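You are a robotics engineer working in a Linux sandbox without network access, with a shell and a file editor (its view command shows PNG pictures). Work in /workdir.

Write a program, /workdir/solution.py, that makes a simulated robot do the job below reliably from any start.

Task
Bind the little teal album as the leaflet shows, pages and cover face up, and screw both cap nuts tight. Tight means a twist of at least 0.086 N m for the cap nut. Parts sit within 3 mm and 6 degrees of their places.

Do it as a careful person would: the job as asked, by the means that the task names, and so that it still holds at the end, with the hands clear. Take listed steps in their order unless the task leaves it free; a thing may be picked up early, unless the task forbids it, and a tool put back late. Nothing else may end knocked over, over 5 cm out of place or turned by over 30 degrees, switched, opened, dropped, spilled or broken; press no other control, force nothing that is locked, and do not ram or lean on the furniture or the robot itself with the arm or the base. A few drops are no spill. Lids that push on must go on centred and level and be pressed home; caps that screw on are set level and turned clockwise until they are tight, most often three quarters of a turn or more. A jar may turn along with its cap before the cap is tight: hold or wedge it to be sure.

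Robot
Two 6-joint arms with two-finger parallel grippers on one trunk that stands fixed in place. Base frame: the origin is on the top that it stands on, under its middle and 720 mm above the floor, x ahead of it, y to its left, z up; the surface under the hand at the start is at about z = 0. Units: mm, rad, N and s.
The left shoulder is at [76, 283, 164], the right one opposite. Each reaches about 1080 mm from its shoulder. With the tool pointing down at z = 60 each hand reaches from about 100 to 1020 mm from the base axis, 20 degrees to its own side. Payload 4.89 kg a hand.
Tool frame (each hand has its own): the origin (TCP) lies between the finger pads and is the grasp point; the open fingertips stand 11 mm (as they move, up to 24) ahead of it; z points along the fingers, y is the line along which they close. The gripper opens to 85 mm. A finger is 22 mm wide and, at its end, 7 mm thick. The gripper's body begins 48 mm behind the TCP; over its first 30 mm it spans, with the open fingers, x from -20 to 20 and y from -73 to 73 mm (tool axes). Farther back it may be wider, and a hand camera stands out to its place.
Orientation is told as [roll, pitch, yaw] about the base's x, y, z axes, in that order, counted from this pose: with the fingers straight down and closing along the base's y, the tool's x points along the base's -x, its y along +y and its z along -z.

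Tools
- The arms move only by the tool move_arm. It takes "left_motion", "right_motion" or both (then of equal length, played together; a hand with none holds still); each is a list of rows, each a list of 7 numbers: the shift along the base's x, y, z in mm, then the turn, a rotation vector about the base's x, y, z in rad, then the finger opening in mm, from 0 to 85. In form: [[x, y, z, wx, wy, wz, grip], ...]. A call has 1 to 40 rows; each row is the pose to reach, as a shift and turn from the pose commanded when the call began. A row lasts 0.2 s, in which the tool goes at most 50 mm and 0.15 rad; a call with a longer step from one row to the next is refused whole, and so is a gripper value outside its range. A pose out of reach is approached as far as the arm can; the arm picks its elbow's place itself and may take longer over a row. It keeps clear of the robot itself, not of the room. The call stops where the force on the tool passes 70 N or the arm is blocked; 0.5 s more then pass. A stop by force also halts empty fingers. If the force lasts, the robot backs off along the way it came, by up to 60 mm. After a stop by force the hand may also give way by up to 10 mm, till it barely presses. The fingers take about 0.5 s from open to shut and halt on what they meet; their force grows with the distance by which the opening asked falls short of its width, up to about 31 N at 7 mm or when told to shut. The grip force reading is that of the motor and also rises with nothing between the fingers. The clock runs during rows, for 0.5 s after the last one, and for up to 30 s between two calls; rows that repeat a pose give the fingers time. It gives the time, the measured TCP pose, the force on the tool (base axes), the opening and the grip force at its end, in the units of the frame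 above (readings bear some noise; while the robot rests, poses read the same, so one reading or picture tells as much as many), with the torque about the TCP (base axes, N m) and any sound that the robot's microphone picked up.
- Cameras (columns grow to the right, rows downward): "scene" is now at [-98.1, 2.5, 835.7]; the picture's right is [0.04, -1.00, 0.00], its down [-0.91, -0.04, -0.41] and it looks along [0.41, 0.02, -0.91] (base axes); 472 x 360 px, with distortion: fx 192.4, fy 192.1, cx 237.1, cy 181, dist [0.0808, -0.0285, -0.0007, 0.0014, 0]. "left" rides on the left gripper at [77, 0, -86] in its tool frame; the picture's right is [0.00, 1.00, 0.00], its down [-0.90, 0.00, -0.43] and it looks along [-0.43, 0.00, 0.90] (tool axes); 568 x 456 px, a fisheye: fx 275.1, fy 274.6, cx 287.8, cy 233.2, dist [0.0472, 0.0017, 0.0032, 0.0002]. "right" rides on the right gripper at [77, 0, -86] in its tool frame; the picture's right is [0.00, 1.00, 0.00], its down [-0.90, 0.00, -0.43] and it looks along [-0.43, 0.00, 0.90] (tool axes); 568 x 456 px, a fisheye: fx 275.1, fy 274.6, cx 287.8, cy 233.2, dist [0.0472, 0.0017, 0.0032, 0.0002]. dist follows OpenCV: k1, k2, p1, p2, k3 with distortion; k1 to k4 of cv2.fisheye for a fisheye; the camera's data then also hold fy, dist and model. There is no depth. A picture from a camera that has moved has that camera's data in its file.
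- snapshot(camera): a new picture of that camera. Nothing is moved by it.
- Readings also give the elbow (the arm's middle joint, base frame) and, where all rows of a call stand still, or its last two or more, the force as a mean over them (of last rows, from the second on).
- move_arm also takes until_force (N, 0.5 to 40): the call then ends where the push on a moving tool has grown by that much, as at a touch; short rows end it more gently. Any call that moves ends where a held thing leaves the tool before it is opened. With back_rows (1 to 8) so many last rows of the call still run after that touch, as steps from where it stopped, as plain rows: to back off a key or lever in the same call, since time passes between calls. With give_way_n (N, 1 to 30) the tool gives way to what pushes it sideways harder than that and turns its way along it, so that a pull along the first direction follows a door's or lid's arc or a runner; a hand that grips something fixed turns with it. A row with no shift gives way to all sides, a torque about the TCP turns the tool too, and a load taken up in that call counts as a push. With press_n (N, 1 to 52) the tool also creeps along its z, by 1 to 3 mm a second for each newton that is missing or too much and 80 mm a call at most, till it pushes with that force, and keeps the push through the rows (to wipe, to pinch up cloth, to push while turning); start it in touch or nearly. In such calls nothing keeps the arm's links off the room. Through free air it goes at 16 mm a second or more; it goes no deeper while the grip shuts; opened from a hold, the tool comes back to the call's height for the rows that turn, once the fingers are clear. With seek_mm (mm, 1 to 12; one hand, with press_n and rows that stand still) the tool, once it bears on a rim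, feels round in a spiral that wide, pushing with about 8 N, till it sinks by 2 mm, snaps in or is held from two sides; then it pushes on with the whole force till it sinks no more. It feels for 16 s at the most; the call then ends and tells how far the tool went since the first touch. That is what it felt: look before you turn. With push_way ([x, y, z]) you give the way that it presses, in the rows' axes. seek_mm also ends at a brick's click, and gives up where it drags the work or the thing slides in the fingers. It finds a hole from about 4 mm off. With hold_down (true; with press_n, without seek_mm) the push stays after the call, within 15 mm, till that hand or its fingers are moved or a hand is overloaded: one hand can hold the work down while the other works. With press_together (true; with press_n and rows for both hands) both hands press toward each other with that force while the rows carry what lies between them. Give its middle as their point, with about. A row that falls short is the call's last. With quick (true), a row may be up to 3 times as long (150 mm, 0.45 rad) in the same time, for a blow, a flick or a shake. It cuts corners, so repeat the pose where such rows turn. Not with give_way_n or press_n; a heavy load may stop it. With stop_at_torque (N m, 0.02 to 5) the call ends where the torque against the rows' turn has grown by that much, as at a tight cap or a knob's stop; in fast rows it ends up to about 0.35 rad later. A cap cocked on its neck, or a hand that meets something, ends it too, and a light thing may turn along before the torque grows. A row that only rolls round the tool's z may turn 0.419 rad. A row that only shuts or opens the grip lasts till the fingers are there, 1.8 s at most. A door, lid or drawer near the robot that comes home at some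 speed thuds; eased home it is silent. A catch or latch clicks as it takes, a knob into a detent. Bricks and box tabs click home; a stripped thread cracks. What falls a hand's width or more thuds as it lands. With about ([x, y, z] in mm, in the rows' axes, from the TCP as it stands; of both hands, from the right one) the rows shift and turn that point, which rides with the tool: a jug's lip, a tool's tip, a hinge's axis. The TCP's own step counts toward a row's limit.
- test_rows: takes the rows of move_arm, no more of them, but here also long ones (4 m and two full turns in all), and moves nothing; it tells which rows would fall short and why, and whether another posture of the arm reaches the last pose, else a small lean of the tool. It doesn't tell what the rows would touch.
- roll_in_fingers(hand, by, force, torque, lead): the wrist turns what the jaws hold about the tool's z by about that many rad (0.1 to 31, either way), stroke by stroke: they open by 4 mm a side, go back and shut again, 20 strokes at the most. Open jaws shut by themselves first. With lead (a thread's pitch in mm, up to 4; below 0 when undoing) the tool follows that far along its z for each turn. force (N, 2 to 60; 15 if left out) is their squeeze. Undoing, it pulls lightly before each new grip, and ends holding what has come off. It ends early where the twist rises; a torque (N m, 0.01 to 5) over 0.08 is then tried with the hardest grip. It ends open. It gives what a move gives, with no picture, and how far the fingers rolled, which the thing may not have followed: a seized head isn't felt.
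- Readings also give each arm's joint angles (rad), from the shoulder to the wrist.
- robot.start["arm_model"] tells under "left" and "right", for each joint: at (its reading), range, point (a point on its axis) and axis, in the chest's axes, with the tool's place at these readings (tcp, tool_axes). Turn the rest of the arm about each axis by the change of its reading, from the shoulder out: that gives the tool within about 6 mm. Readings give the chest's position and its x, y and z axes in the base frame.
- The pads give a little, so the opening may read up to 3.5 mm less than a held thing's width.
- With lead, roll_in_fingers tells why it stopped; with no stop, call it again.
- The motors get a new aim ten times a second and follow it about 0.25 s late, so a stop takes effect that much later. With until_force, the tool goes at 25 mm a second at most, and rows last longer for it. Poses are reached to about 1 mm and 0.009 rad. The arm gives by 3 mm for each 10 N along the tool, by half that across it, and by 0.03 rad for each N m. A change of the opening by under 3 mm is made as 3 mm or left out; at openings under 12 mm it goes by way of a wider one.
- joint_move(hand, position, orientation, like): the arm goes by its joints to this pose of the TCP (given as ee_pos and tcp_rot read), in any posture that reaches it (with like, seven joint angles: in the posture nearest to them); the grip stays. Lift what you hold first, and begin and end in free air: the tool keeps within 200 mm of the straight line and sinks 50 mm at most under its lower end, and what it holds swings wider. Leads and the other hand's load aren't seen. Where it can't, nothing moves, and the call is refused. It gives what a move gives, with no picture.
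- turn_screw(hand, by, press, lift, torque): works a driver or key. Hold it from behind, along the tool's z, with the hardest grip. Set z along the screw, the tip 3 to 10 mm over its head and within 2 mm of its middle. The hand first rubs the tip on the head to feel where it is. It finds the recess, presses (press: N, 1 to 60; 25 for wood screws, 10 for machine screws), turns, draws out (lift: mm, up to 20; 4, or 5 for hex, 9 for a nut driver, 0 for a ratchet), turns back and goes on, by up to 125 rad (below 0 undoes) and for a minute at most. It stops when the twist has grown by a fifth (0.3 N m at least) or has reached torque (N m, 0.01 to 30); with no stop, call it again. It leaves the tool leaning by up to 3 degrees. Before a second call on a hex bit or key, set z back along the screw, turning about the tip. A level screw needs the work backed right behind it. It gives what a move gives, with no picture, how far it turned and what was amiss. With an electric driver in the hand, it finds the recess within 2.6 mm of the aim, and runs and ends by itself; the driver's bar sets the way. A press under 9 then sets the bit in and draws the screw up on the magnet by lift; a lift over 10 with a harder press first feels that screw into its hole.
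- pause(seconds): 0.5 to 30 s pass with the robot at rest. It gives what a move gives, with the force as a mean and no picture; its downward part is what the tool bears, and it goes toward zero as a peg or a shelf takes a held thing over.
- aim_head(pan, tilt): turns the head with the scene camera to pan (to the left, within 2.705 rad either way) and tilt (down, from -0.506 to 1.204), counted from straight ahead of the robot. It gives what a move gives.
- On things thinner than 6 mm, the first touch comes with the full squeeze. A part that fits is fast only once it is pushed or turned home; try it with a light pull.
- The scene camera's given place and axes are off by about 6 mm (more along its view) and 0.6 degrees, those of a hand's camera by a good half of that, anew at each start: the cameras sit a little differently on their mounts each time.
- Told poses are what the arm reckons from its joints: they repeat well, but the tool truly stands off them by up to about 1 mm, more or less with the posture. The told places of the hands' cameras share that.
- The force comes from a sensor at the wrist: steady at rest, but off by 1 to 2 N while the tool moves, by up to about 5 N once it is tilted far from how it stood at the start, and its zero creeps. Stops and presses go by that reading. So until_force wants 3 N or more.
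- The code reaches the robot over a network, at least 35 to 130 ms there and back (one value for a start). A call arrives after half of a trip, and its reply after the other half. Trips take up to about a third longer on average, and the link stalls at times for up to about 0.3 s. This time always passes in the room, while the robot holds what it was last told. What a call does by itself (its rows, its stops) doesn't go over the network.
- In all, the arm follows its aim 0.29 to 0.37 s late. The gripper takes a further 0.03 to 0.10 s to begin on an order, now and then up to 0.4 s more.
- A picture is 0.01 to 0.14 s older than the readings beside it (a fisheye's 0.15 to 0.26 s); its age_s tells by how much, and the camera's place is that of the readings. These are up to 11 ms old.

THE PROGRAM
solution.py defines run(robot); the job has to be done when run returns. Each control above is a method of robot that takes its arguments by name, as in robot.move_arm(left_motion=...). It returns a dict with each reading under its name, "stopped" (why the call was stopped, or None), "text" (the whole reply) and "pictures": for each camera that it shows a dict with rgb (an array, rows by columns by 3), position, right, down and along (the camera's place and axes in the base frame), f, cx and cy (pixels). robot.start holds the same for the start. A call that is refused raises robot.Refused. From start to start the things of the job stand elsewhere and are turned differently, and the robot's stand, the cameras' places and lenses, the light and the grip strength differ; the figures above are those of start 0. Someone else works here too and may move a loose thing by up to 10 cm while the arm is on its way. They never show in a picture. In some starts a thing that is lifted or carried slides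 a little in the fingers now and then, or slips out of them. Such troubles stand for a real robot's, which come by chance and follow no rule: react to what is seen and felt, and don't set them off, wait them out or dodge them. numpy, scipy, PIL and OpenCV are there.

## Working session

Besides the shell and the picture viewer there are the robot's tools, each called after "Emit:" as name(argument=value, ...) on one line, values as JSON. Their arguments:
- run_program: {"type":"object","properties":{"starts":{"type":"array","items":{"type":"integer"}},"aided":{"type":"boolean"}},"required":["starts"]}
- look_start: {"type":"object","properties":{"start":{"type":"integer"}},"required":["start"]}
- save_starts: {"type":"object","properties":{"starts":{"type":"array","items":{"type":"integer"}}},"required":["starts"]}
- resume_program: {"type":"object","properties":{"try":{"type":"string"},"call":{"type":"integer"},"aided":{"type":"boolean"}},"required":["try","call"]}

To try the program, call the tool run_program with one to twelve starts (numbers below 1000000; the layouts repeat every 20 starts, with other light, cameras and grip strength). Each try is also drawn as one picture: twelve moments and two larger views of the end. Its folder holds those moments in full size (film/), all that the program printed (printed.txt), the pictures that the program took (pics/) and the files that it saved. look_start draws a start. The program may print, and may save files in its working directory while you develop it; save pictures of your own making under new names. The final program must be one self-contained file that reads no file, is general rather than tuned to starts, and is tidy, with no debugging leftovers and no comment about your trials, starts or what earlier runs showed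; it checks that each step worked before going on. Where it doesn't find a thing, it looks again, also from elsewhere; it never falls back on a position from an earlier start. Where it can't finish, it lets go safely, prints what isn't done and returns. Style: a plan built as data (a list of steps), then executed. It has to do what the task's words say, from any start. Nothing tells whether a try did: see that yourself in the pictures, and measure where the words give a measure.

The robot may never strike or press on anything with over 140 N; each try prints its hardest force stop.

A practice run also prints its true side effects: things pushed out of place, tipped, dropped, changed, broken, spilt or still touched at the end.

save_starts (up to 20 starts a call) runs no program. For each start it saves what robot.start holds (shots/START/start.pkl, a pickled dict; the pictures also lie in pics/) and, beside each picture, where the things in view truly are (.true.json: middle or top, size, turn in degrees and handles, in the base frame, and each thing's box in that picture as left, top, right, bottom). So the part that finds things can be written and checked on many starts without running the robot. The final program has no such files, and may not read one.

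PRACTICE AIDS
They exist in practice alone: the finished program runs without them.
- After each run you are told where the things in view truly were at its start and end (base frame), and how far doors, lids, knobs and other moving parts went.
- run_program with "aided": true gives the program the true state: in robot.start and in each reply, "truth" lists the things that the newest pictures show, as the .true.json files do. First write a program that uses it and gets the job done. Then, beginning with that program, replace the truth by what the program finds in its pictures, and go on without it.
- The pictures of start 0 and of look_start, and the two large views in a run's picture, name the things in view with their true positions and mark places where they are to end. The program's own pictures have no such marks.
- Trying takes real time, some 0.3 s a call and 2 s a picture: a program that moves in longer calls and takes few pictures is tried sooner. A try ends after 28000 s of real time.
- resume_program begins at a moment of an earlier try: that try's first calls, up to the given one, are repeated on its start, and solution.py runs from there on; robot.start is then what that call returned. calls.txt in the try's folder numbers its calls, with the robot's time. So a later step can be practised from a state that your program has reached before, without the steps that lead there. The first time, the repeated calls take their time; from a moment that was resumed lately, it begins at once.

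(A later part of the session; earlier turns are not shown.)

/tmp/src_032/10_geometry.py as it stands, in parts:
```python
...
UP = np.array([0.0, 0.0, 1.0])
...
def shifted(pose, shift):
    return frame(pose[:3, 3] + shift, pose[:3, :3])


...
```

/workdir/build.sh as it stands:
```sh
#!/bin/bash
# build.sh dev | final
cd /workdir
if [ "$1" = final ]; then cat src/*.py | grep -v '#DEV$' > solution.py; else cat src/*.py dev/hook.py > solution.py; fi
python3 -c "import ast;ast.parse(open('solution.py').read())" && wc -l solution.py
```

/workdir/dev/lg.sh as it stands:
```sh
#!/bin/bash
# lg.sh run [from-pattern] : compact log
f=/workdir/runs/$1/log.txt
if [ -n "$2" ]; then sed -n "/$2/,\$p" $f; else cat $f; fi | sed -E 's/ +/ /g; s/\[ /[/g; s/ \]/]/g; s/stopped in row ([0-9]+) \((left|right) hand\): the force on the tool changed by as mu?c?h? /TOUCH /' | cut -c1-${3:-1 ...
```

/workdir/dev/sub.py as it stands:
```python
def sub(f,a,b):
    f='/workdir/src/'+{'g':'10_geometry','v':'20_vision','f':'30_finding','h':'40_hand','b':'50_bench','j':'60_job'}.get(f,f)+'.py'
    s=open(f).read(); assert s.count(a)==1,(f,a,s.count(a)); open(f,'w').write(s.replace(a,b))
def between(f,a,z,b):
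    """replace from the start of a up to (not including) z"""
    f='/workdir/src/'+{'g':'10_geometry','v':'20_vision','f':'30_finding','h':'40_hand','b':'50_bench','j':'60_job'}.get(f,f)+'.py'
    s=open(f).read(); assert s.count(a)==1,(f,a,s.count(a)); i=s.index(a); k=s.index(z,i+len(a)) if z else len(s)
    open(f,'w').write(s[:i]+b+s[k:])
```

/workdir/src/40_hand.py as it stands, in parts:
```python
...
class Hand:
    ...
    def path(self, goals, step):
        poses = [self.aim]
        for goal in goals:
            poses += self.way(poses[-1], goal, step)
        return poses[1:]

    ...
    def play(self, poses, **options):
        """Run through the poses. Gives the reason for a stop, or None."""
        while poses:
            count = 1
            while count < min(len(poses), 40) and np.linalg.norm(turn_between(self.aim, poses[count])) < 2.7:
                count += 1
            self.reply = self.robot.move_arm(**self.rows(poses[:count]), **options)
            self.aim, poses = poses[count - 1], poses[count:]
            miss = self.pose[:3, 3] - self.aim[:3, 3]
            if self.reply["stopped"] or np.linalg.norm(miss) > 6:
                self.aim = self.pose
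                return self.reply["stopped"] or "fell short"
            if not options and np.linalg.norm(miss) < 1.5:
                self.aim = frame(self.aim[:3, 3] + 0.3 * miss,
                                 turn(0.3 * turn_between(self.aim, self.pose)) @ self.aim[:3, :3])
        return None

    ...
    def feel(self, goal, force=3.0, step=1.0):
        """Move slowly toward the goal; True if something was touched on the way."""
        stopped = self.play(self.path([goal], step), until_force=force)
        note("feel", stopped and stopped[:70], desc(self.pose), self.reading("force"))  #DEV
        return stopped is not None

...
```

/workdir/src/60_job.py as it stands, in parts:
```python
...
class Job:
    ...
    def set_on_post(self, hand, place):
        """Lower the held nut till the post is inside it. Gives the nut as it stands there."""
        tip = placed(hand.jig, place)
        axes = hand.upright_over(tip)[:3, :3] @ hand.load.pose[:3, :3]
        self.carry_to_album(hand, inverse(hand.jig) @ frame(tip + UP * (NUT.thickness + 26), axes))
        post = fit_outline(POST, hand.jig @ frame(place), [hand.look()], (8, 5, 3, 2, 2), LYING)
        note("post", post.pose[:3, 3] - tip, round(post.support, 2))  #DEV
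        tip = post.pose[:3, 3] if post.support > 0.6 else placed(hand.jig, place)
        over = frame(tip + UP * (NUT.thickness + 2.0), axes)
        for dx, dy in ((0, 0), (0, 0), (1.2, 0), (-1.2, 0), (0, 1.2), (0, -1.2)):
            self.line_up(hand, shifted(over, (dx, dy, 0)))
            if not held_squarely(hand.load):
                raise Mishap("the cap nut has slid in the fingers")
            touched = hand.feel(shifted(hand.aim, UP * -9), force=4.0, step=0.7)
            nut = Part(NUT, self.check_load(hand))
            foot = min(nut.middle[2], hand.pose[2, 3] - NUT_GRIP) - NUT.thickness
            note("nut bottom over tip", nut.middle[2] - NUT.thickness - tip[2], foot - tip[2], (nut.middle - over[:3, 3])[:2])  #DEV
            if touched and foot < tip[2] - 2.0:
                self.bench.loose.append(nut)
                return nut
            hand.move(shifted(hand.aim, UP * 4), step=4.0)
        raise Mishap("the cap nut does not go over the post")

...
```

```bash
cd /workdir && dev/lg.sh 037_start55 "screw the first" 200 | grep -vE "inspect|grasp|board" | head -50; grep -h "nut bottom" runs/037_*/log.txt | awk '{printf "%.1f/%.1f ", $6,$7}'
```

```text
[84] ===== screw the first cap nut tight
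 <cp 10 t=373.9>
[87] last look [246.23 -109.42 17.26] hd 0.16 lean [-0. -0.] 0.93
[87] feel None [246.11 -109.69 36.5] hd -149.92 lean [-0.2 0.] [0.2, 0.7, 0.1]
[87] feel None [246.31 -109.89 33.3] hd -149.92 lean [-0.2 0.] [0.0, 0.6, 0.6]
[87] gripped opening 17.9 force 25.5 [0.0, 0.1, 0.6] short 0.24
[88] in hand [-0.34 0.08 -15.41] hd -0.00 lean [0.1 -0.1] 0.86 was [-0.1 0. -15.3] hd -0.00 lean [0.1 -0.1] opening 17.7
[90] in hand [-0.4 0.15 -15.44] hd -0.00 lean [0.1 -0.1] 0.86 was [-0.34 0.08 -15.41] hd -0.00 lean [0.1 -0.1] opening 17.7
[91] post [-0.31 -0.29 0.] 1.0
[92] in hand [-0.33 0.26 -15.41] hd -0.00 lean [0.1 -0.1] 0.86 was [-0.4 0.15 -15.44] hd -0.00 lean [0.1 -0.1] opening 17.7
[92] line up [0.07 -0.05 -0.] nudge [0. 0. 0.]
[92] feel TOUCH [318.51 50.31 56.4] hd -133.30 lean [0.1 -0.1] [0.4, 0.5, 0.9]
[93] in hand [-0.42 0.21 -15.46] hd -0.00 lean [0.1 -0.1] 0.86 was [-0.33 0.26 -15.41] hd -0.00 lean [0.1 -0.1] opening 17.7
[93] nut bottom over tip -4.129349843827022 -4.129349843827022 [0.12 0.26]
[93] ===== screw the second cap nut tight
 <cp 11 t=405.4>
[96] last look [244.27 24.54 20.4] hd 0.16 lean [-0. 0.] 0.88
[96] feel None [245.21 25.11 36.5] hd -150.21 lean [0.1 0.1] [0.1, 0.2, 0.1]
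[96] feel None [245.31 24.91 32.9] hd -150.21 lean [0. 0.2] [0.2, 0.2, 0.2]
[96] gripped opening 17.9 force 26.0 [-0.1, 0.1, 0.2] short -0.16
[97] in hand [-0.73 -0.03 -14.95] hd 0.00 lean [-0.1 -0.1] 0.69 was [-0.35 0. -14.8] hd 0.00 lean [-0.1 -0.1] opening 17.9
[99] in hand [-1.24 0.15 -15.19] hd 0.00 lean [-0.1 -0.1] 0.9 was [-0.73 -0.03 -14.95] hd 0.00 lean [-0.1 -0.1] opening 17.9
[100] post [-0.6 -1.23 0.] 0.9
[101] in hand [-1.22 0.22 -15.19] hd 0.00 lean [-0.1 -0.1] 0.86 was [-1.24 0.15 -15.19] hd 0.00 lean [-0.1 -0.1] opening 17.9
[101] line up [-0.52 -0.38 -0.5] nudge [0. 0. 0.]
[102] in hand [-1.23 0.22 -15.21] hd 0.00 lean [-0.1 -0.1] 0.83 was [-1.22 0.22 -15.19] hd 0.00 lean [-0.1 -0.1] opening 17.9
[102] line up [-0.25 0.59 -0.07] nudge [-0.31 -0.23 0.]
[103] in hand [-1.26 0.16 -15.24] hd 0.00 lean [-0.1 -0.1] 0.83 was [-1.23 0.22 -15.21] hd 0.00 lean [-0.1 -0.1] opening 17.9
[103] line up [0.39 0.31 0.26] nudge [-0.47 0.13 0.]
[103] feel TOUCH [318.71 -30.19 57.9] hd -139.78 lean [-0. -0.2] [0.7, 0.9, 0.9]
[104] in hand [-1.29 0.15 -15.27] hd 0.00 lean [-0.1 -0.1] 0.86 was [-1.26 0.16 -15.24] hd 0.00 lean [-0.1 -0.1] opening 17.7
[104] nut bottom over tip -2.563316984037847 -2.563316984037847 [-0.23 -0.18]
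[104] ===== take the hands away
 <cp 12 t=442.6>
-3.8/-3.9 -3.7/-3.9 -4.2/-4.2 -2.4/-2.4 -4.0/-4.1 -3.8/-3.8 -4.0/-4.7 -3.9/-4.3 -4.1/-4.1 -4.0/-4.0 -3.1/-3.1 -3.1/-3.1 -4.1/-4.1 -2.6/-2.6 -4.2/-5.8 -4.1/-4.4 
```

```bash
cd /workdir && python3 dev/pv.py 037_start55 1.8 3 90 93 99 100 103 104 120,30,450,330
```

```text
(no output)
```

View /workdir/m.png

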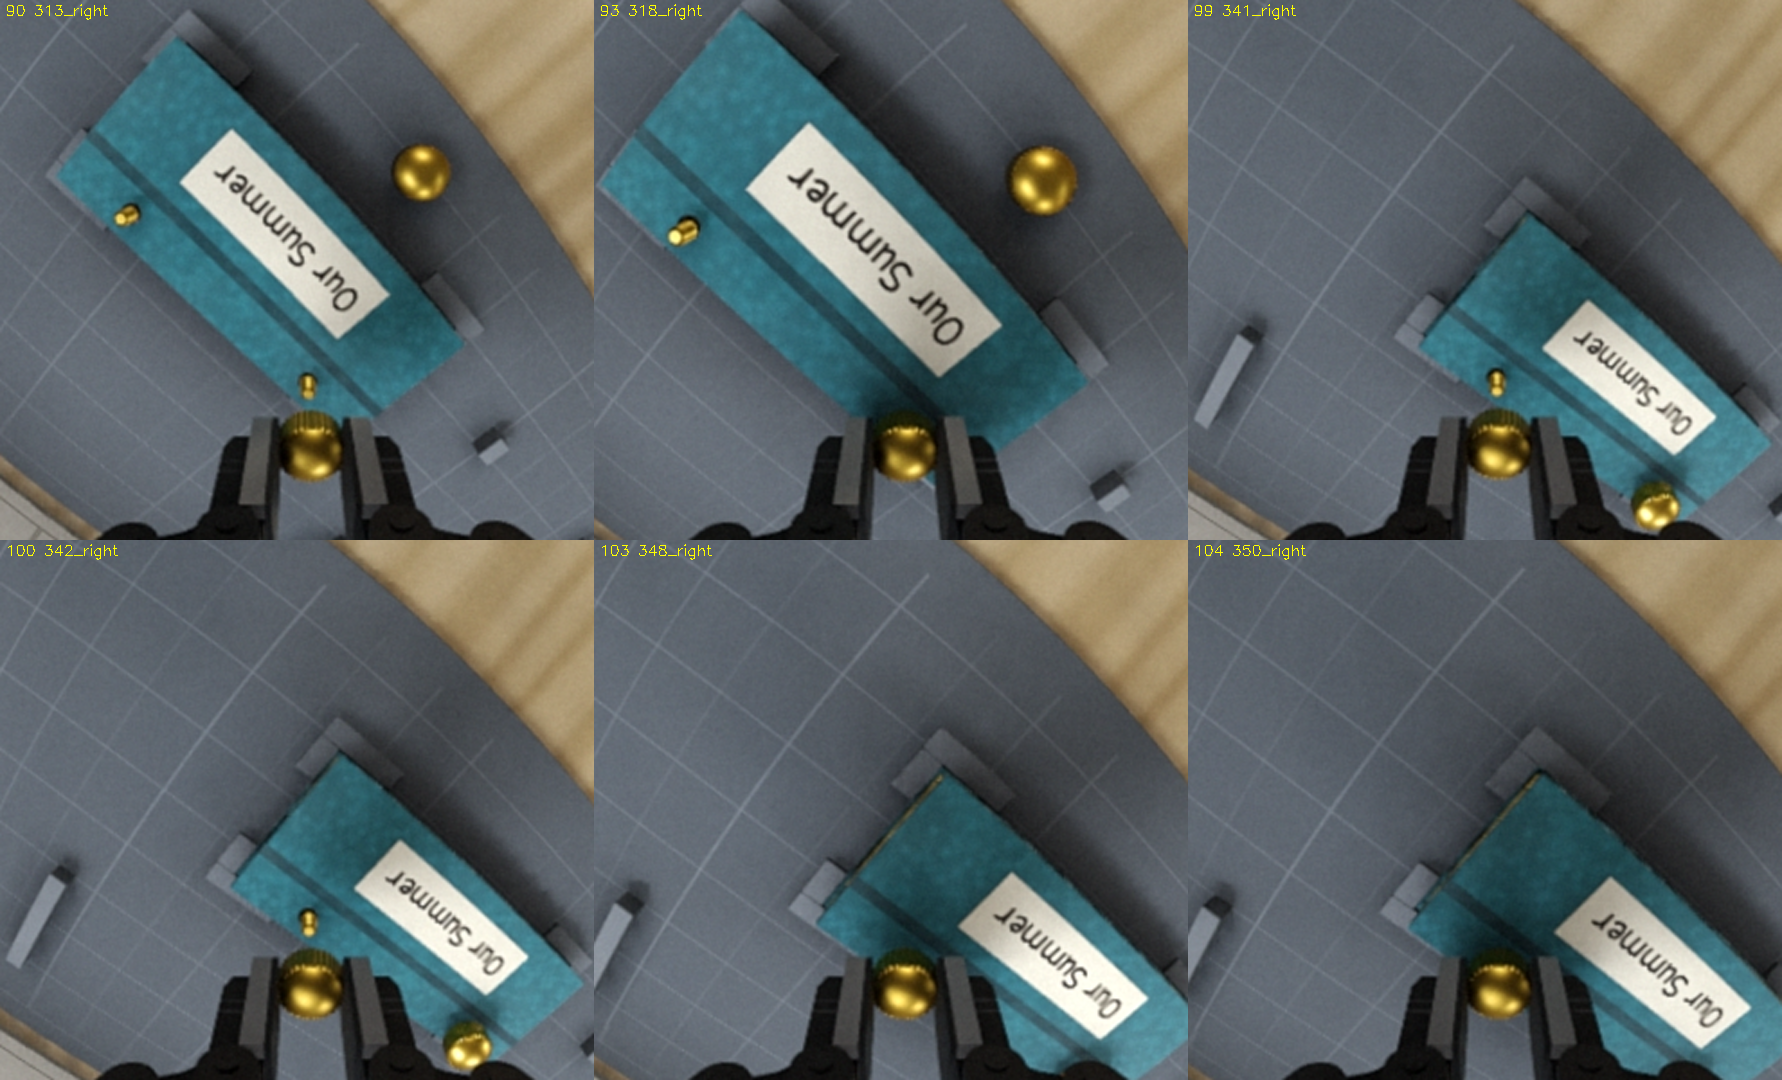

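```bash
cd /workdir && dev/lg.sh 037_start43 "screw the second" 200 | grep -vE "inspect|board" | tail -32; dev/lg.sh 037_start56 "screw the first" 200 | grep -vE "inspect|board" | head -16
```

```text
[96] ===== screw the second cap nut tight
 <cp 9 t=416.4>
[98] grasp [454.23 -450.57 33.06] hd 150.00 lean [0. -0.] open 26.0 grounded False cost 0.0
[99] last look [455.28 -452.21 15.85] hd 0.00 lean [0. 0.] 0.88
[99] feel None [453.83 -451.17 38.] hd 150.03 lean [0.1 0.2] [0.6, -0.1, 0.3]
[99] feel None [453.83 -451.27 35.] hd 150.03 lean [0.1 0.2] [0.8, -0.3, 0.3]
[99] gripped opening 17.6 force 22.2 [0.5, -0.3, 0.3] short 0.52
[100] in hand [-0.16 0. -15.68] hd -0.00 lean [-0. -0.2] 0.88 was [-0.01 0. -15.58] hd 0.00 lean [0. -0.2] opening 17.6
[100] MISHAP the cap nut had to be stood level first
 <cp 10 t=436.6>
[101] lay down cap nut [428.91 -445.36 17.99] hd -90.09 lean [0. 0.] on edge False
[101] MISHAP the right hand was stopped: stopped in row 10 (right hand): the held thing left the tool; the commanded pose is now the measured one
 <cp 11 t=439.4>
[103] found cap nut [435.23 -447.43 16.06] hd 0.00 lean [-0. -0.] 0.93
[105] grasp [435.39 -447.35 33.06] hd 150.00 lean [0. -0.] open 26.0 grounded False cost 0.0
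[106] last look [436.41 -447.65 16.44] hd 0.00 lean [-0. 0.] 0.64
[106] feel None [435.83 -447.37 37.] hd 150.32 lean [0.2 0.] [0.5, -0.2, 0.3]
[106] feel None [436.03 -447.47 33.] hd 150.32 lean [0.1 -0.1] [0.7, -0.2, 0.1]
[106] gripped opening 17.6 force 23.0 [0.2, -0.2, 0.2] short -0.05
[107] in hand [-0.37 0.24 -14.94] hd 0.00 lean [-0.1 -0.] 0.83 was [-0.58 0. -15.01] hd 0.00 lean [-0.1 0.] opening 17.6
[109] in hand [-0.25 0.07 -14.91] hd 0.00 lean [-0.1 -0.] 0.86 was [-0.37 0.24 -14.94] hd 0.00 lean [-0.1 -0.] opening 17.6
[110] post [0.26 0.01 -0.] 0.95
[111] in hand [-0.12 0.2 -14.87] hd 0.00 lean [-0.1 -0.] 0.81 was [-0.25 0.07 -14.91] hd 0.00 lean [-0.1 -0.] opening 17.6
[111] line up [-0.08 0.26 -0.05] nudge [0. 0. 0.]
[111] feel TOUCH [320.73 -106.17 58.] hd -149.00 lean [-0. -0.2] [0.7, -0.1, 1.1]
[112] in hand [-1.11 0.2 -15.31] hd -0.00 lean [-0.1 0.] 0.67 was [-0.12 0.2 -14.87] hd 0.00 lean [-0.1 -0.] opening 17.6
[112] nut bottom over tip -2.409040180659723 -2.409040180659723 [-0.38 -0.7]
[112] ===== take the hands away
 <cp 12 t=474.0>
[96] ===== screw the first cap nut tight
 <cp 10 t=453.3>
[98] grasp [306.99 -276.63 33.06] hd 180.00 lean [0. -0.] open 26.0 grounded False cost 0.0
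[99] last look [307.36 -277.43 17.24] hd -0.01 lean [-0. 0.] 0.76
[99] feel None [306.63 -276.96 35.2] hd 179.89 lean [0.2 0.2] [0.1, 0.9, -0.3]
[99] feel None [306.13 -276.86 31.3] hd 179.89 lean [0.2 0.2] [0.3, 0.9, -0.5]
[99] gripped opening 18.1 force 17.9 [0.2, 0.3, -0.9] short -1.77
[100] in hand [0.97 -0.16 -13.25] hd 0.00 lean [-0.2 -0.2] 0.98 was [0.87 0. -13.3] hd 0.00 lean [-0.2 -0.2] opening 18.1
[102] in hand [0.94 0.07 -13.28] hd 0.00 lean [-0.2 -0.2] 0.98 was [0.97 -0.16 -13.25] hd 0.00 lean [-0.2 -0.2] opening 18.1
[103] post [0.01 0.2 -0.] 1.0
[104] in hand [0.92 0.1 -13.3] hd 0.00 lean [-0.2 -0.2] 0.83 was [0.94 0.07 -13.28] hd 0.00 lean [-0.2 -0.2] opening 18.1
[104] line up [1.11 0.23 2.08] nudge [0. 0. 0.]
[105] in hand [0.91 0.14 -13.31] hd 0.00 lean [-0.2 -0.2] 0.88 was [0.92 0.1 -13.3] hd 0.00 lean [-0.2 -0.2] opening 18.1
[105] line up [-0.06 -0.19 2.29] nudge [0.6 0.14 0.]
[106] in hand [0.94 0.11 -13.3] hd 0.00 lean [-0.2 -0.2] 0.88 was [0.91 0.14 -13.31] hd 0.00 lean [-0.2 -0.2] opening 18.1
[106] line up [-0. -0.09 1.98] nudge [0.57 0.03 0.]
```

```bash
cd /workdir && cat > /tmp/e3.py <<'E'
import sys; sys.path.insert(0,'/workdir/dev')
from sub import *
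sub('h',"            if not options and np.linalg.norm(miss) < 1.5:\n","            if not options:\n")
sub('j',"""            touched = hand.feel(shifted(hand.aim, UP * -9), force=4.0, step=0.7)
""","""            # The thread's catching may be felt before the nut is right down, so feel twice.
            lowest = shifted(hand.aim, UP * -9)
            touched = all(hand.feel(lowest, force=4.0, step=0.7) for _ in range(2))
""")
sub('j',"foot < tip[2] - 2.0:","foot < tip[2] - 1.7:")
E
python3 /tmp/e3.py; ./build.sh dev
```

```text
1756 solution.py
```

Emit:
run_program(starts=[60,61,62,63,64,65,66,68,69,71], aided=true)

```text
start 60: the program ran to its end; ended at 517 s after 313 calls; force stops 0; side effects: none; picture: runs/038_start60/film.png
truly, at the start (base frame, mm): yellow album page middle [367.0, -147.0, 18.0], turned -105.0 degrees; spacer strip middle [183.0, 208.0, 8.0], turned -17.0 degrees; pink album page middle [277.0, 348.0, 15.0], turned -122.0 degrees; spacer strip middle [264.0, -298.0, 21.0], turned 171.0 degrees; cream album page middle [339.0, 183.0, 15.0], turned 139.0 degrees; front cover middle [240.0, -345.0, 18.0], turned -88.0 degrees; cap nut middle [398.0, -250.0, 12.0], turned 81.0 degrees; cap nut middle [252.0, -133.0, 12.0], turned -104.0 degrees; album leaflet middle [520.0, -15.0, 133.0], turned -90.0 degrees; iron heat dial middle [770.0, 95.0, 238.0], turned to 0.0 degrees (shut 0.0, open 270.0); quilt square middle [768.0, -332.0, 160.0], its own corners [[923.0, -160.0, 160.0], [619.0, -178.0, 163.0], [624.0, -484.0, 161.0], [927.0, -468.0, 167.0]], 100% lying open; iron middle [770.0, 110.0, 235.0], turned -90.0 degrees; ironing board middle [770.0, -300.0, -281.0], turned -90.0 degrees; album project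 board middle [290.0, -15.0, 8.0], turned -90.0 degrees; back cover middle [250.0, -15.0, 20.0], turned -90.0 degrees
truly, at the end (base frame, mm): yellow album page middle [249.0, -15.0, 12.0], turned -90.0 degrees; spacer strip middle [269.0, -15.0, 18.0], turned -90.0 degrees; pink album page middle [250.0, -16.0, 17.0], turned -89.0 degrees; cream album page middle [286.0, 3.0, 23.0], turned -90.0 degrees; front cover middle [240.0, -345.0, 18.0], turned -88.0 degrees; cap nut middle [398.0, -250.0, 12.0], turned 81.0 degrees; cap nut middle [252.0, -133.0, 12.0], turned -104.0 degrees; quilt square middle [768.0, -332.0, 160.0], its own corners [[923.0, -160.0, 160.0], [619.0, -178.0, 163.0], [624.0, -484.0, 161.0], [927.0, -468.0, 167.0]], 100% lying open
truly, parts that move: iron heat dial turns from 0 (shut) to 270 (open) degrees: 0 at the start, 0 to 0 on the way, 0 at the end
Stopped: there was no room to grasp the cream page. Not done: thread the cream page onto the posts; thread the front cover onto the posts; screw the first cap nut tight; screw the second cap nut tight

start 61: the program ran to its end; ended at 897 s after 385 calls; force stops 0; side effects: none; picture: runs/038_start61/film.png
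truly, at the start (base frame, mm): yellow album page middle [369.0, -243.0, 15.0], turned 133.0 degrees; spacer strip middle [319.0, 64.0, 8.0], turned -39.0 degrees; pink album page middle [424.0, 289.0, 14.0], turned 167.0 degrees; spacer strip middle [216.0, -206.0, 7.0], turned -61.0 degrees; cream album page middle [359.0, 152.0, 15.0], turned 136.0 degrees; front cover middle [290.0, -395.0, 18.0], turned -88.0 degrees; cap nut middle [346.0, -441.0, 12.0], turned 152.0 degrees; album leaflet middle [570.0, -65.0, 133.0], turned -90.0 degrees; quilt square middle [818.0, -382.0, 160.0], its own corners [[973.0, -210.0, 160.0], [669.0, -228.0, 163.0], [674.0, -534.0, 161.0], [977.0, -518.0, 167.0]], 100% lying open; ironing board middle [820.0, -350.0, -281.0], turned -90.0 degrees; iron heat dial middle [820.0, 45.0, 238.0], turned to 0.0 degrees (shut 0.0, open 270.0); iron middle [820.0, 60.0, 235.0], turned -90.0 degrees; album project board middle [340.0, -65.0, 8.0], turned -90.0 degrees; back cover middle [300.0, -65.0, 20.0], turned -90.0 degrees
truly, at the end (base frame, mm): yellow album page middle [300.0, -66.0, 11.0], turned -90.0 degrees; pink album page middle [300.0, -66.0, 17.0], turned -89.0 degrees; front cover middle [300.0, -66.0, 23.0], turned -90.0 degrees; cap nut middle [320.0, -106.0, 30.0], turned 169.0 degrees; cap nut middle [319.0, -26.0, 30.0], turned -161.0 degrees; album leaflet middle [570.0, -65.0, 133.0], turned -90.0 degrees
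truly, parts that move: iron heat dial turns from 0 (shut) to 270 (open) degrees: 0 at the start, 0 to 0 on the way, 0 at the end
The album is bound.

start 62: the program ran to its end; ended at 913 s after 409 calls; force stops 0; side effects: none; picture: runs/038_start62/film.png
truly, at the start (base frame, mm): yellow album page middle [407.0, -160.0, 16.0], turned -93.0 degrees; spacer strip middle [311.0, 63.0, 16.0], turned -167.0 degrees; pink album page middle [362.0, 199.0, 15.0], turned -162.0 degrees; spacer strip middle [246.0, -288.0, 8.0], turned 155.0 degrees; cream album page middle [402.0, 4.0, 13.0], turned -108.0 degrees; front cover middle [290.0, -395.0, 18.0], turned -88.0 degrees; cap nut middle [241.0, -101.0, 12.0], turned 18.0 degrees; cap nut middle [236.0, 8.0, 12.0], turned -162.0 degrees; album leaflet middle [570.0, -65.0, 133.0], turned -90.0 degrees; iron heat dial middle [820.0, 45.0, 238.0], turned to 0.0 degrees (shut 0.0, open 270.0); iron middle [820.0, 60.0, 235.0], turned -90.0 degrees; quilt square middle [818.0, -382.0, 160.0], its own corners [[973.0, -210.0, 160.0], [669.0, -227.0, 163.0], [674.0, -534.0, 161.0], [977.0, -518.0, 167.0]], 100% lying open; ironing board middle [820.0, -350.0, -281.0], turned -90.0 degrees; album project board middle [340.0, -65.0, 8.0], turned -90.0 degrees; back cover middle [300.0, -65.0, 20.0], turned -90.0 degrees
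truly, at the end (base frame, mm): yellow album page middle [300.0, -66.0, 11.0], turned -90.0 degrees; pink album page middle [300.0, -67.0, 17.0], turned -89.0 degrees; front cover middle [300.0, -67.0, 23.0], turned -89.0 degrees; cap nut middle [320.0, -106.0, 30.0], turned -13.0 degrees; cap nut middle [320.0, -26.0, 30.0], turned 166.0 degrees; album leaflet middle [570.0, -65.0, 133.0], turned -90.0 degrees
truly, parts that move: iron heat dial turns from 0 (shut) to 270 (open) degrees: 0 at the start, 0 to 0 on the way, 0 at the end
The album is bound.

start 63: the program ran to its end; ended at 866 s after 348 calls; force stops 0; side effects: none; picture: runs/038_start63/film.png
truly, at the start (base frame, mm): yellow album page middle [351.0, -259.0, 9.0], turned 59.0 degrees; spacer strip middle [300.0, 29.0, 8.0], turned -174.0 degrees; pink album page middle [364.0, 369.0, 11.0], turned 160.0 degrees; spacer strip middle [415.0, -354.0, 15.0], turned -175.0 degrees; cream album page middle [349.0, 100.0, 13.0], turned 145.0 degrees; front cover middle [290.0, -395.0, 18.0], turned -88.0 degrees; cap nut middle [455.0, -451.0, 12.0], turned 162.0 degrees; quilt square middle [818.0, -382.0, 160.0], its own corners [[973.0, -210.0, 160.0], [669.0, -228.0, 163.0], [674.0, -534.0, 161.0], [977.0, -518.0, 167.0]], 100% lying open; ironing board middle [820.0, -350.0, -281.0], turned -90.0 degrees; album leaflet middle [570.0, -65.0, 133.0], turned -90.0 degrees; iron heat dial middle [820.0, 45.0, 238.0], turned to 0.0 degrees (shut 0.0, open 270.0); iron middle [820.0, 60.0, 235.0], turned -90.0 degrees
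truly, at the end (base frame, mm): yellow album page middle [300.0, -65.0, 11.0], turned -90.0 degrees; pink album page middle [300.0, -65.0, 17.0], turned -90.0 degrees; front cover middle [299.0, -65.0, 23.0], turned -90.0 degrees; cap nut middle [320.0, -25.0, 30.0], turned -66.0 degrees; cap nut middle [320.0, -105.0, 30.0], turned -176.0 degrees; album leaflet middle [570.0, -65.0, 133.0], turned -90.0 degrees
truly, parts that move: iron heat dial turns from 0 (shut) to 270 (open) degrees: 0 at the start, 0 to 0 on the way, 0 at the end
The album is bound.

start 64: the program ran to its end; ended at 837 s after 325 calls; force stops 0; side effects: none; picture: runs/038_start64/film.png
truly, at the start (base frame, mm): yellow album page middle [340.0, -224.0, 14.0], turned 118.0 degrees; spacer strip middle [214.0, -25.0, 6.0], turned 73.0 degrees; pink album page middle [356.0, 285.0, 15.0], turned 41.0 degrees; spacer strip middle [285.0, -262.0, 8.0], turned 107.0 degrees; cream album page middle [350.0, 115.0, 13.0], turned 71.0 degrees; front cover middle [290.0, -395.0, 18.0], turned -88.0 degrees; cap nut middle [248.0, -237.0, 12.0], turned -42.0 degrees; cap nut middle [222.0, -163.0, 12.0], turned 87.0 degrees; quilt square middle [818.0, -382.0, 160.0], its own corners [[973.0, -210.0, 160.0], [669.0, -228.0, 163.0], [674.0, -534.0, 161.0], [977.0, -518.0, 167.0]], 100% lying open; iron heat dial middle [820.0, 45.0, 238.0], turned to 0.0 degrees (shut 0.0, open 270.0); iron middle [820.0, 60.0, 235.0], turned -90.0 degrees; ironing board middle [820.0, -350.0, -281.0], turned -90.0 degrees; album leaflet middle [570.0, -65.0, 133.0], turned -90.0 degrees
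truly, at the end (base frame, mm): yellow album page middle [300.0, -65.0, 11.0], turned -89.0 degrees; pink album page middle [300.0, -65.0, 17.0], turned -90.0 degrees; front cover middle [299.0, -65.0, 23.0], turned -90.0 degrees; cap nut middle [319.0, -25.0, 30.0], turned -45.0 degrees; cap nut middle [320.0, -105.0, 30.0], turned 59.0 degrees; album leaflet middle [570.0, -65.0, 133.0], turned -90.0 degrees
truly, parts that move: iron heat dial turns from 0 (shut) to 270 (open) degrees: 0 at the start, 0 to 0 on the way, 0 at the end
The album is bound.

start 65: the program ran to its end; ended at 830 s after 349 calls; force stops 0; side effects: none; picture: runs/038_start65/film.png
truly, at the start (base frame, mm): yellow album page middle [409.0, -210.0, 16.0], turned -80.0 degrees; spacer strip middle [224.0, 64.0, 8.0], turned -27.0 degrees; pink album page middle [339.0, 293.0, 15.0], turned 71.0 degrees; spacer strip middle [309.0, -310.0, 17.0], turned 65.0 degrees; cream album page middle [350.0, 133.0, 14.0], turned 58.0 degrees; front cover middle [290.0, -395.0, 18.0], turned -88.0 degrees; cap nut middle [318.0, -251.0, 12.0], turned 58.0 degrees; cap nut middle [428.0, -379.0, 12.0], turned -35.0 degrees; iron heat dial middle [820.0, 45.0, 238.0], turned to 0.0 degrees (shut 0.0, open 270.0); iron middle [820.0, 60.0, 235.0], turned -90.0 degrees; album leaflet middle [570.0, -65.0, 133.0], turned -90.0 degrees; quilt square middle [818.0, -382.0, 160.0], its own corners [[973.0, -210.0, 160.0], [669.0, -228.0, 163.0], [674.0, -534.0, 161.0], [977.0, -518.0, 167.0]], 100% lying open; album project board middle [340.0, -65.0, 8.0], turned -90.0 degrees; ironing board middle [820.0, -350.0, -281.0], turned -90.0 degrees; back cover middle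 [300.0, -65.0, 20.0], turned -90.0 degrees
truly, at the end (base frame, mm): yellow album page middle [300.0, -65.0, 11.0], turned -89.0 degrees; pink album page middle [300.0, -66.0, 17.0], turned -89.0 degrees; front cover middle [300.0, -65.0, 23.0], turned -89.0 degrees; cap nut middle [320.0, -105.0, 30.0], turned 54.0 degrees; cap nut middle [320.0, -25.0, 30.0], turned -3.0 degrees; album leaflet middle [570.0, -65.0, 133.0], turned -90.0 degrees
truly, parts that move: iron heat dial turns from 0 (shut) to 270 (open) degrees: 0 at the start, 0 to 0 on the way, 0 at the end
The album is bound.

start 66: the program ran to its end; ended at 882 s after 330 calls; force stops 0; side effects: none; picture: runs/038_start66/film.png
truly, at the start (base frame, mm): yellow album page middle [395.0, -235.0, 19.0], turned -92.0 degrees; spacer strip middle [404.0, 357.0, 13.0], turned -97.0 degrees; pink album page middle [464.0, 214.0, 11.0], turned -178.0 degrees; spacer strip middle [270.0, -235.0, 8.0], turned 163.0 degrees; cream album page middle [375.0, 98.0, 17.0], turned 102.0 degrees; front cover middle [290.0, -395.0, 18.0], turned -88.0 degrees; cap nut middle [291.0, 115.0, 12.0], turned 30.0 degrees; cap nut middle [395.0, -371.0, 12.0], turned -81.0 degrees; album leaflet middle [570.0, -65.0, 133.0], turned -90.0 degrees; iron heat dial middle [820.0, 45.0, 238.0], turned to 0.0 degrees (shut 0.0, open 270.0); iron middle [820.0, 60.0, 235.0], turned -90.0 degrees; quilt square middle [818.0, -382.0, 160.0], its own corners [[973.0, -210.0, 160.0], [669.0, -227.0, 163.0], [674.0, -534.0, 161.0], [977.0, -518.0, 167.0]], 100% lying open; album project board middle [340.0, -65.0, 8.0], turned -90.0 degrees; ironing board middle [820.0, -350.0, -281.0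], turned -90.0 degrees; back cover middle [300.0, -65.0, 20.0], turned -90.0 degrees
truly, at the end (base frame, mm): yellow album page middle [300.0, -65.0, 11.0], turned -91.0 degrees; pink album page middle [301.0, -65.0, 17.0], turned -90.0 degrees; front cover middle [300.0, -66.0, 23.0], turned -91.0 degrees; cap nut middle [320.0, -26.0, 30.0], turned -10.0 degrees; cap nut middle [320.0, -106.0, 30.0], turned -5.0 degrees; album leaflet middle [570.0, -65.0, 133.0], turned -90.0 degrees
truly, parts that move: iron heat dial turns from 0 (shut) to 270 (open) degrees: 0 at the start, 0 to 0 on the way, 0 at the end
The album is bound.

start 68: the program ran to its end; ended at 849 s after 359 calls; force stops 0; side effects: none; picture: runs/038_start68/film.png
truly, at the start (base frame, mm): yellow album page middle [350.0, -283.0, 16.0], turned 132.0 degrees; spacer strip middle [314.0, 141.0, 8.0], turned 95.0 degrees; pink album page middle [446.0, 335.0, 13.0], turned -31.0 degrees; spacer strip middle [318.0, -472.0, 18.0], turned 82.0 degrees; cream album page middle [395.0, 105.0, 17.0], turned -91.0 degrees; front cover middle [290.0, -395.0, 18.0], turned -88.0 degrees; cap nut middle [469.0, -310.0, 9.0], turned 80.0 degrees; cap nut middle [419.0, -378.0, 12.0], turned 61.0 degrees; iron heat dial middle [820.0, 45.0, 238.0], turned to 0.0 degrees (shut 0.0, open 270.0); album leaflet middle [570.0, -65.0, 133.0], turned -90.0 degrees; iron middle [820.0, 60.0, 235.0], turned -90.0 degrees; quilt square middle [818.0, -382.0, 160.0], its own corners [[973.0, -210.0, 160.0], [669.0, -227.0, 163.0], [674.0, -534.0, 161.0], [977.0, -518.0, 167.0]], 100% lying open; ironing board middle [820.0, -350.0, -281.0], turned -90.0 degrees; album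 project board middle [340.0, -65.0, 8.0], turned -90.0 degrees; back cover middle [300.0, -65.0, 20.0], turned -90.0 degrees
truly, at the end (base frame, mm): yellow album page middle [300.0, -65.0, 11.0], turned -90.0 degrees; pink album page middle [300.0, -65.0, 17.0], turned -90.0 degrees; front cover middle [299.0, -65.0, 23.0], turned -90.0 degrees; cap nut middle [320.0, -105.0, 30.0], turned -28.0 degrees; cap nut middle [319.0, -25.0, 30.0], turned 88.0 degrees; album leaflet middle [570.0, -65.0, 133.0], turned -90.0 degrees
truly, parts that move: iron heat dial turns from 0 (shut) to 270 (open) degrees: 0 at the start, 0 to 0 on the way, 0 at the end
The album is bound.

start 69: the program ran to its end; ended at 815 s after 336 calls; force stops 0; side effects: none; picture: runs/038_start69/film.png
truly, at the start (base frame, mm): yellow album page middle [386.0, -163.0, 15.0], turned -9.0 degrees; spacer strip middle [439.0, 363.0, 12.0], turned -66.0 degrees; pink album page middle [229.0, 201.0, 9.0], turned 107.0 degrees; spacer strip middle [266.0, -99.0, 8.0], turned 146.0 degrees; cream album page middle [395.0, 205.0, 17.0], turned -91.0 degrees; front cover middle [290.0, -295.0, 18.0], turned -88.0 degrees; cap nut middle [238.0, -114.0, 12.0], turned -167.0 degrees; cap nut middle [230.0, 25.0, 12.0], turned -139.0 degrees; iron heat dial middle [820.0, 145.0, 238.0], turned to 0.0 degrees (shut 0.0, open 270.0); iron middle [820.0, 160.0, 235.0], turned -90.0 degrees; album leaflet middle [570.0, 35.0, 133.0], turned -90.0 degrees; quilt square middle [818.0, -282.0, 160.0], its own corners [[973.0, -110.0, 160.0], [669.0, -128.0, 163.0], [674.0, -434.0, 161.0], [977.0, -418.0, 167.0]], 100% lying open; ironing board middle [820.0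, -250.0, -281.0], turned -90.0 degrees; album project board middle [340.0, 35.0, 8.0], turned -90.0 degrees; back cover middle [300.0, 35.0, 20.0], turned -90.0 degrees
truly, at the end (base frame, mm): yellow album page middle [300.0, 34.0, 11.0], turned -90.0 degrees; pink album page middle [300.0, 35.0, 17.0], turned -90.0 degrees; front cover middle [300.0, 35.0, 23.0], turned -90.0 degrees; cap nut middle [320.0, -5.0, 30.0], turned 152.0 degrees; cap nut middle [320.0, 75.0, 30.0], turned 174.0 degrees
truly, parts that move: iron heat dial turns from 0 (shut) to 270 (open) degrees: 0 at the start, 0 to 0 on the way, 0 at the end
The album is bound.

start 71: the program ran to its end; ended at 998 s after 441 calls; force stops 0; side effects: none; picture: runs/038_start71/film.png
truly, at the start (base frame, mm): yellow album page middle [380.0, -203.0, 16.0], turned -11.0 degrees; spacer strip middle [243.0, 99.0, 8.0], turned -15.0 degrees; pink album page middle [331.0, 245.0, 14.0], turned -164.0 degrees; spacer strip middle [426.0, -344.0, 13.0], turned 96.0 degrees; cream album page middle [397.0, 56.0, 17.0], turned -116.0 degrees; front cover middle [290.0, -395.0, 18.0], turned -88.0 degrees; cap nut middle [275.0, -289.0, 12.0], turned -147.0 degrees; cap nut middle [445.0, -422.0, 12.0], turned -53.0 degrees; quilt square middle [818.0, -382.0, 160.0], its own corners [[973.0, -210.0, 160.0], [669.0, -227.0, 163.0], [674.0, -534.0, 161.0], [977.0, -518.0, 167.0]], 100% lying open; ironing board middle [820.0, -350.0, -281.0], turned -90.0 degrees; iron heat dial middle [820.0, 45.0, 238.0], turned to 0.0 degrees (shut 0.0, open 270.0); album leaflet middle [570.0, -65.0, 133.0], turned -90.0 degrees; iron middle [820.0, 60.0, 235.0], turned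 -90.0 degrees; album project board middle [340.0, -65.0, 8.0], turned -90.0 degrees; back cover middle [300.0, -65.0, 20.0], turned -90.0 degrees
truly, at the end (base frame, mm): yellow album page middle [300.0, -65.0, 11.0], turned -90.0 degrees; pink album page middle [300.0, -65.0, 17.0], turned -90.0 degrees; front cover middle [300.0, -66.0, 23.0], turned -90.0 degrees; cap nut middle [320.0, -106.0, 30.0], turned -146.0 degrees; cap nut middle [319.0, -26.0, 30.0], turned -11.0 degrees; album leaflet middle [570.0, -65.0, 133.0], turned -90.0 degrees
truly, parts that move: iron heat dial turns from 0 (shut) to 270 (open) degrees: 0 at the start, 0 to 0 on the way, 0 at the end
The album is bound.
```

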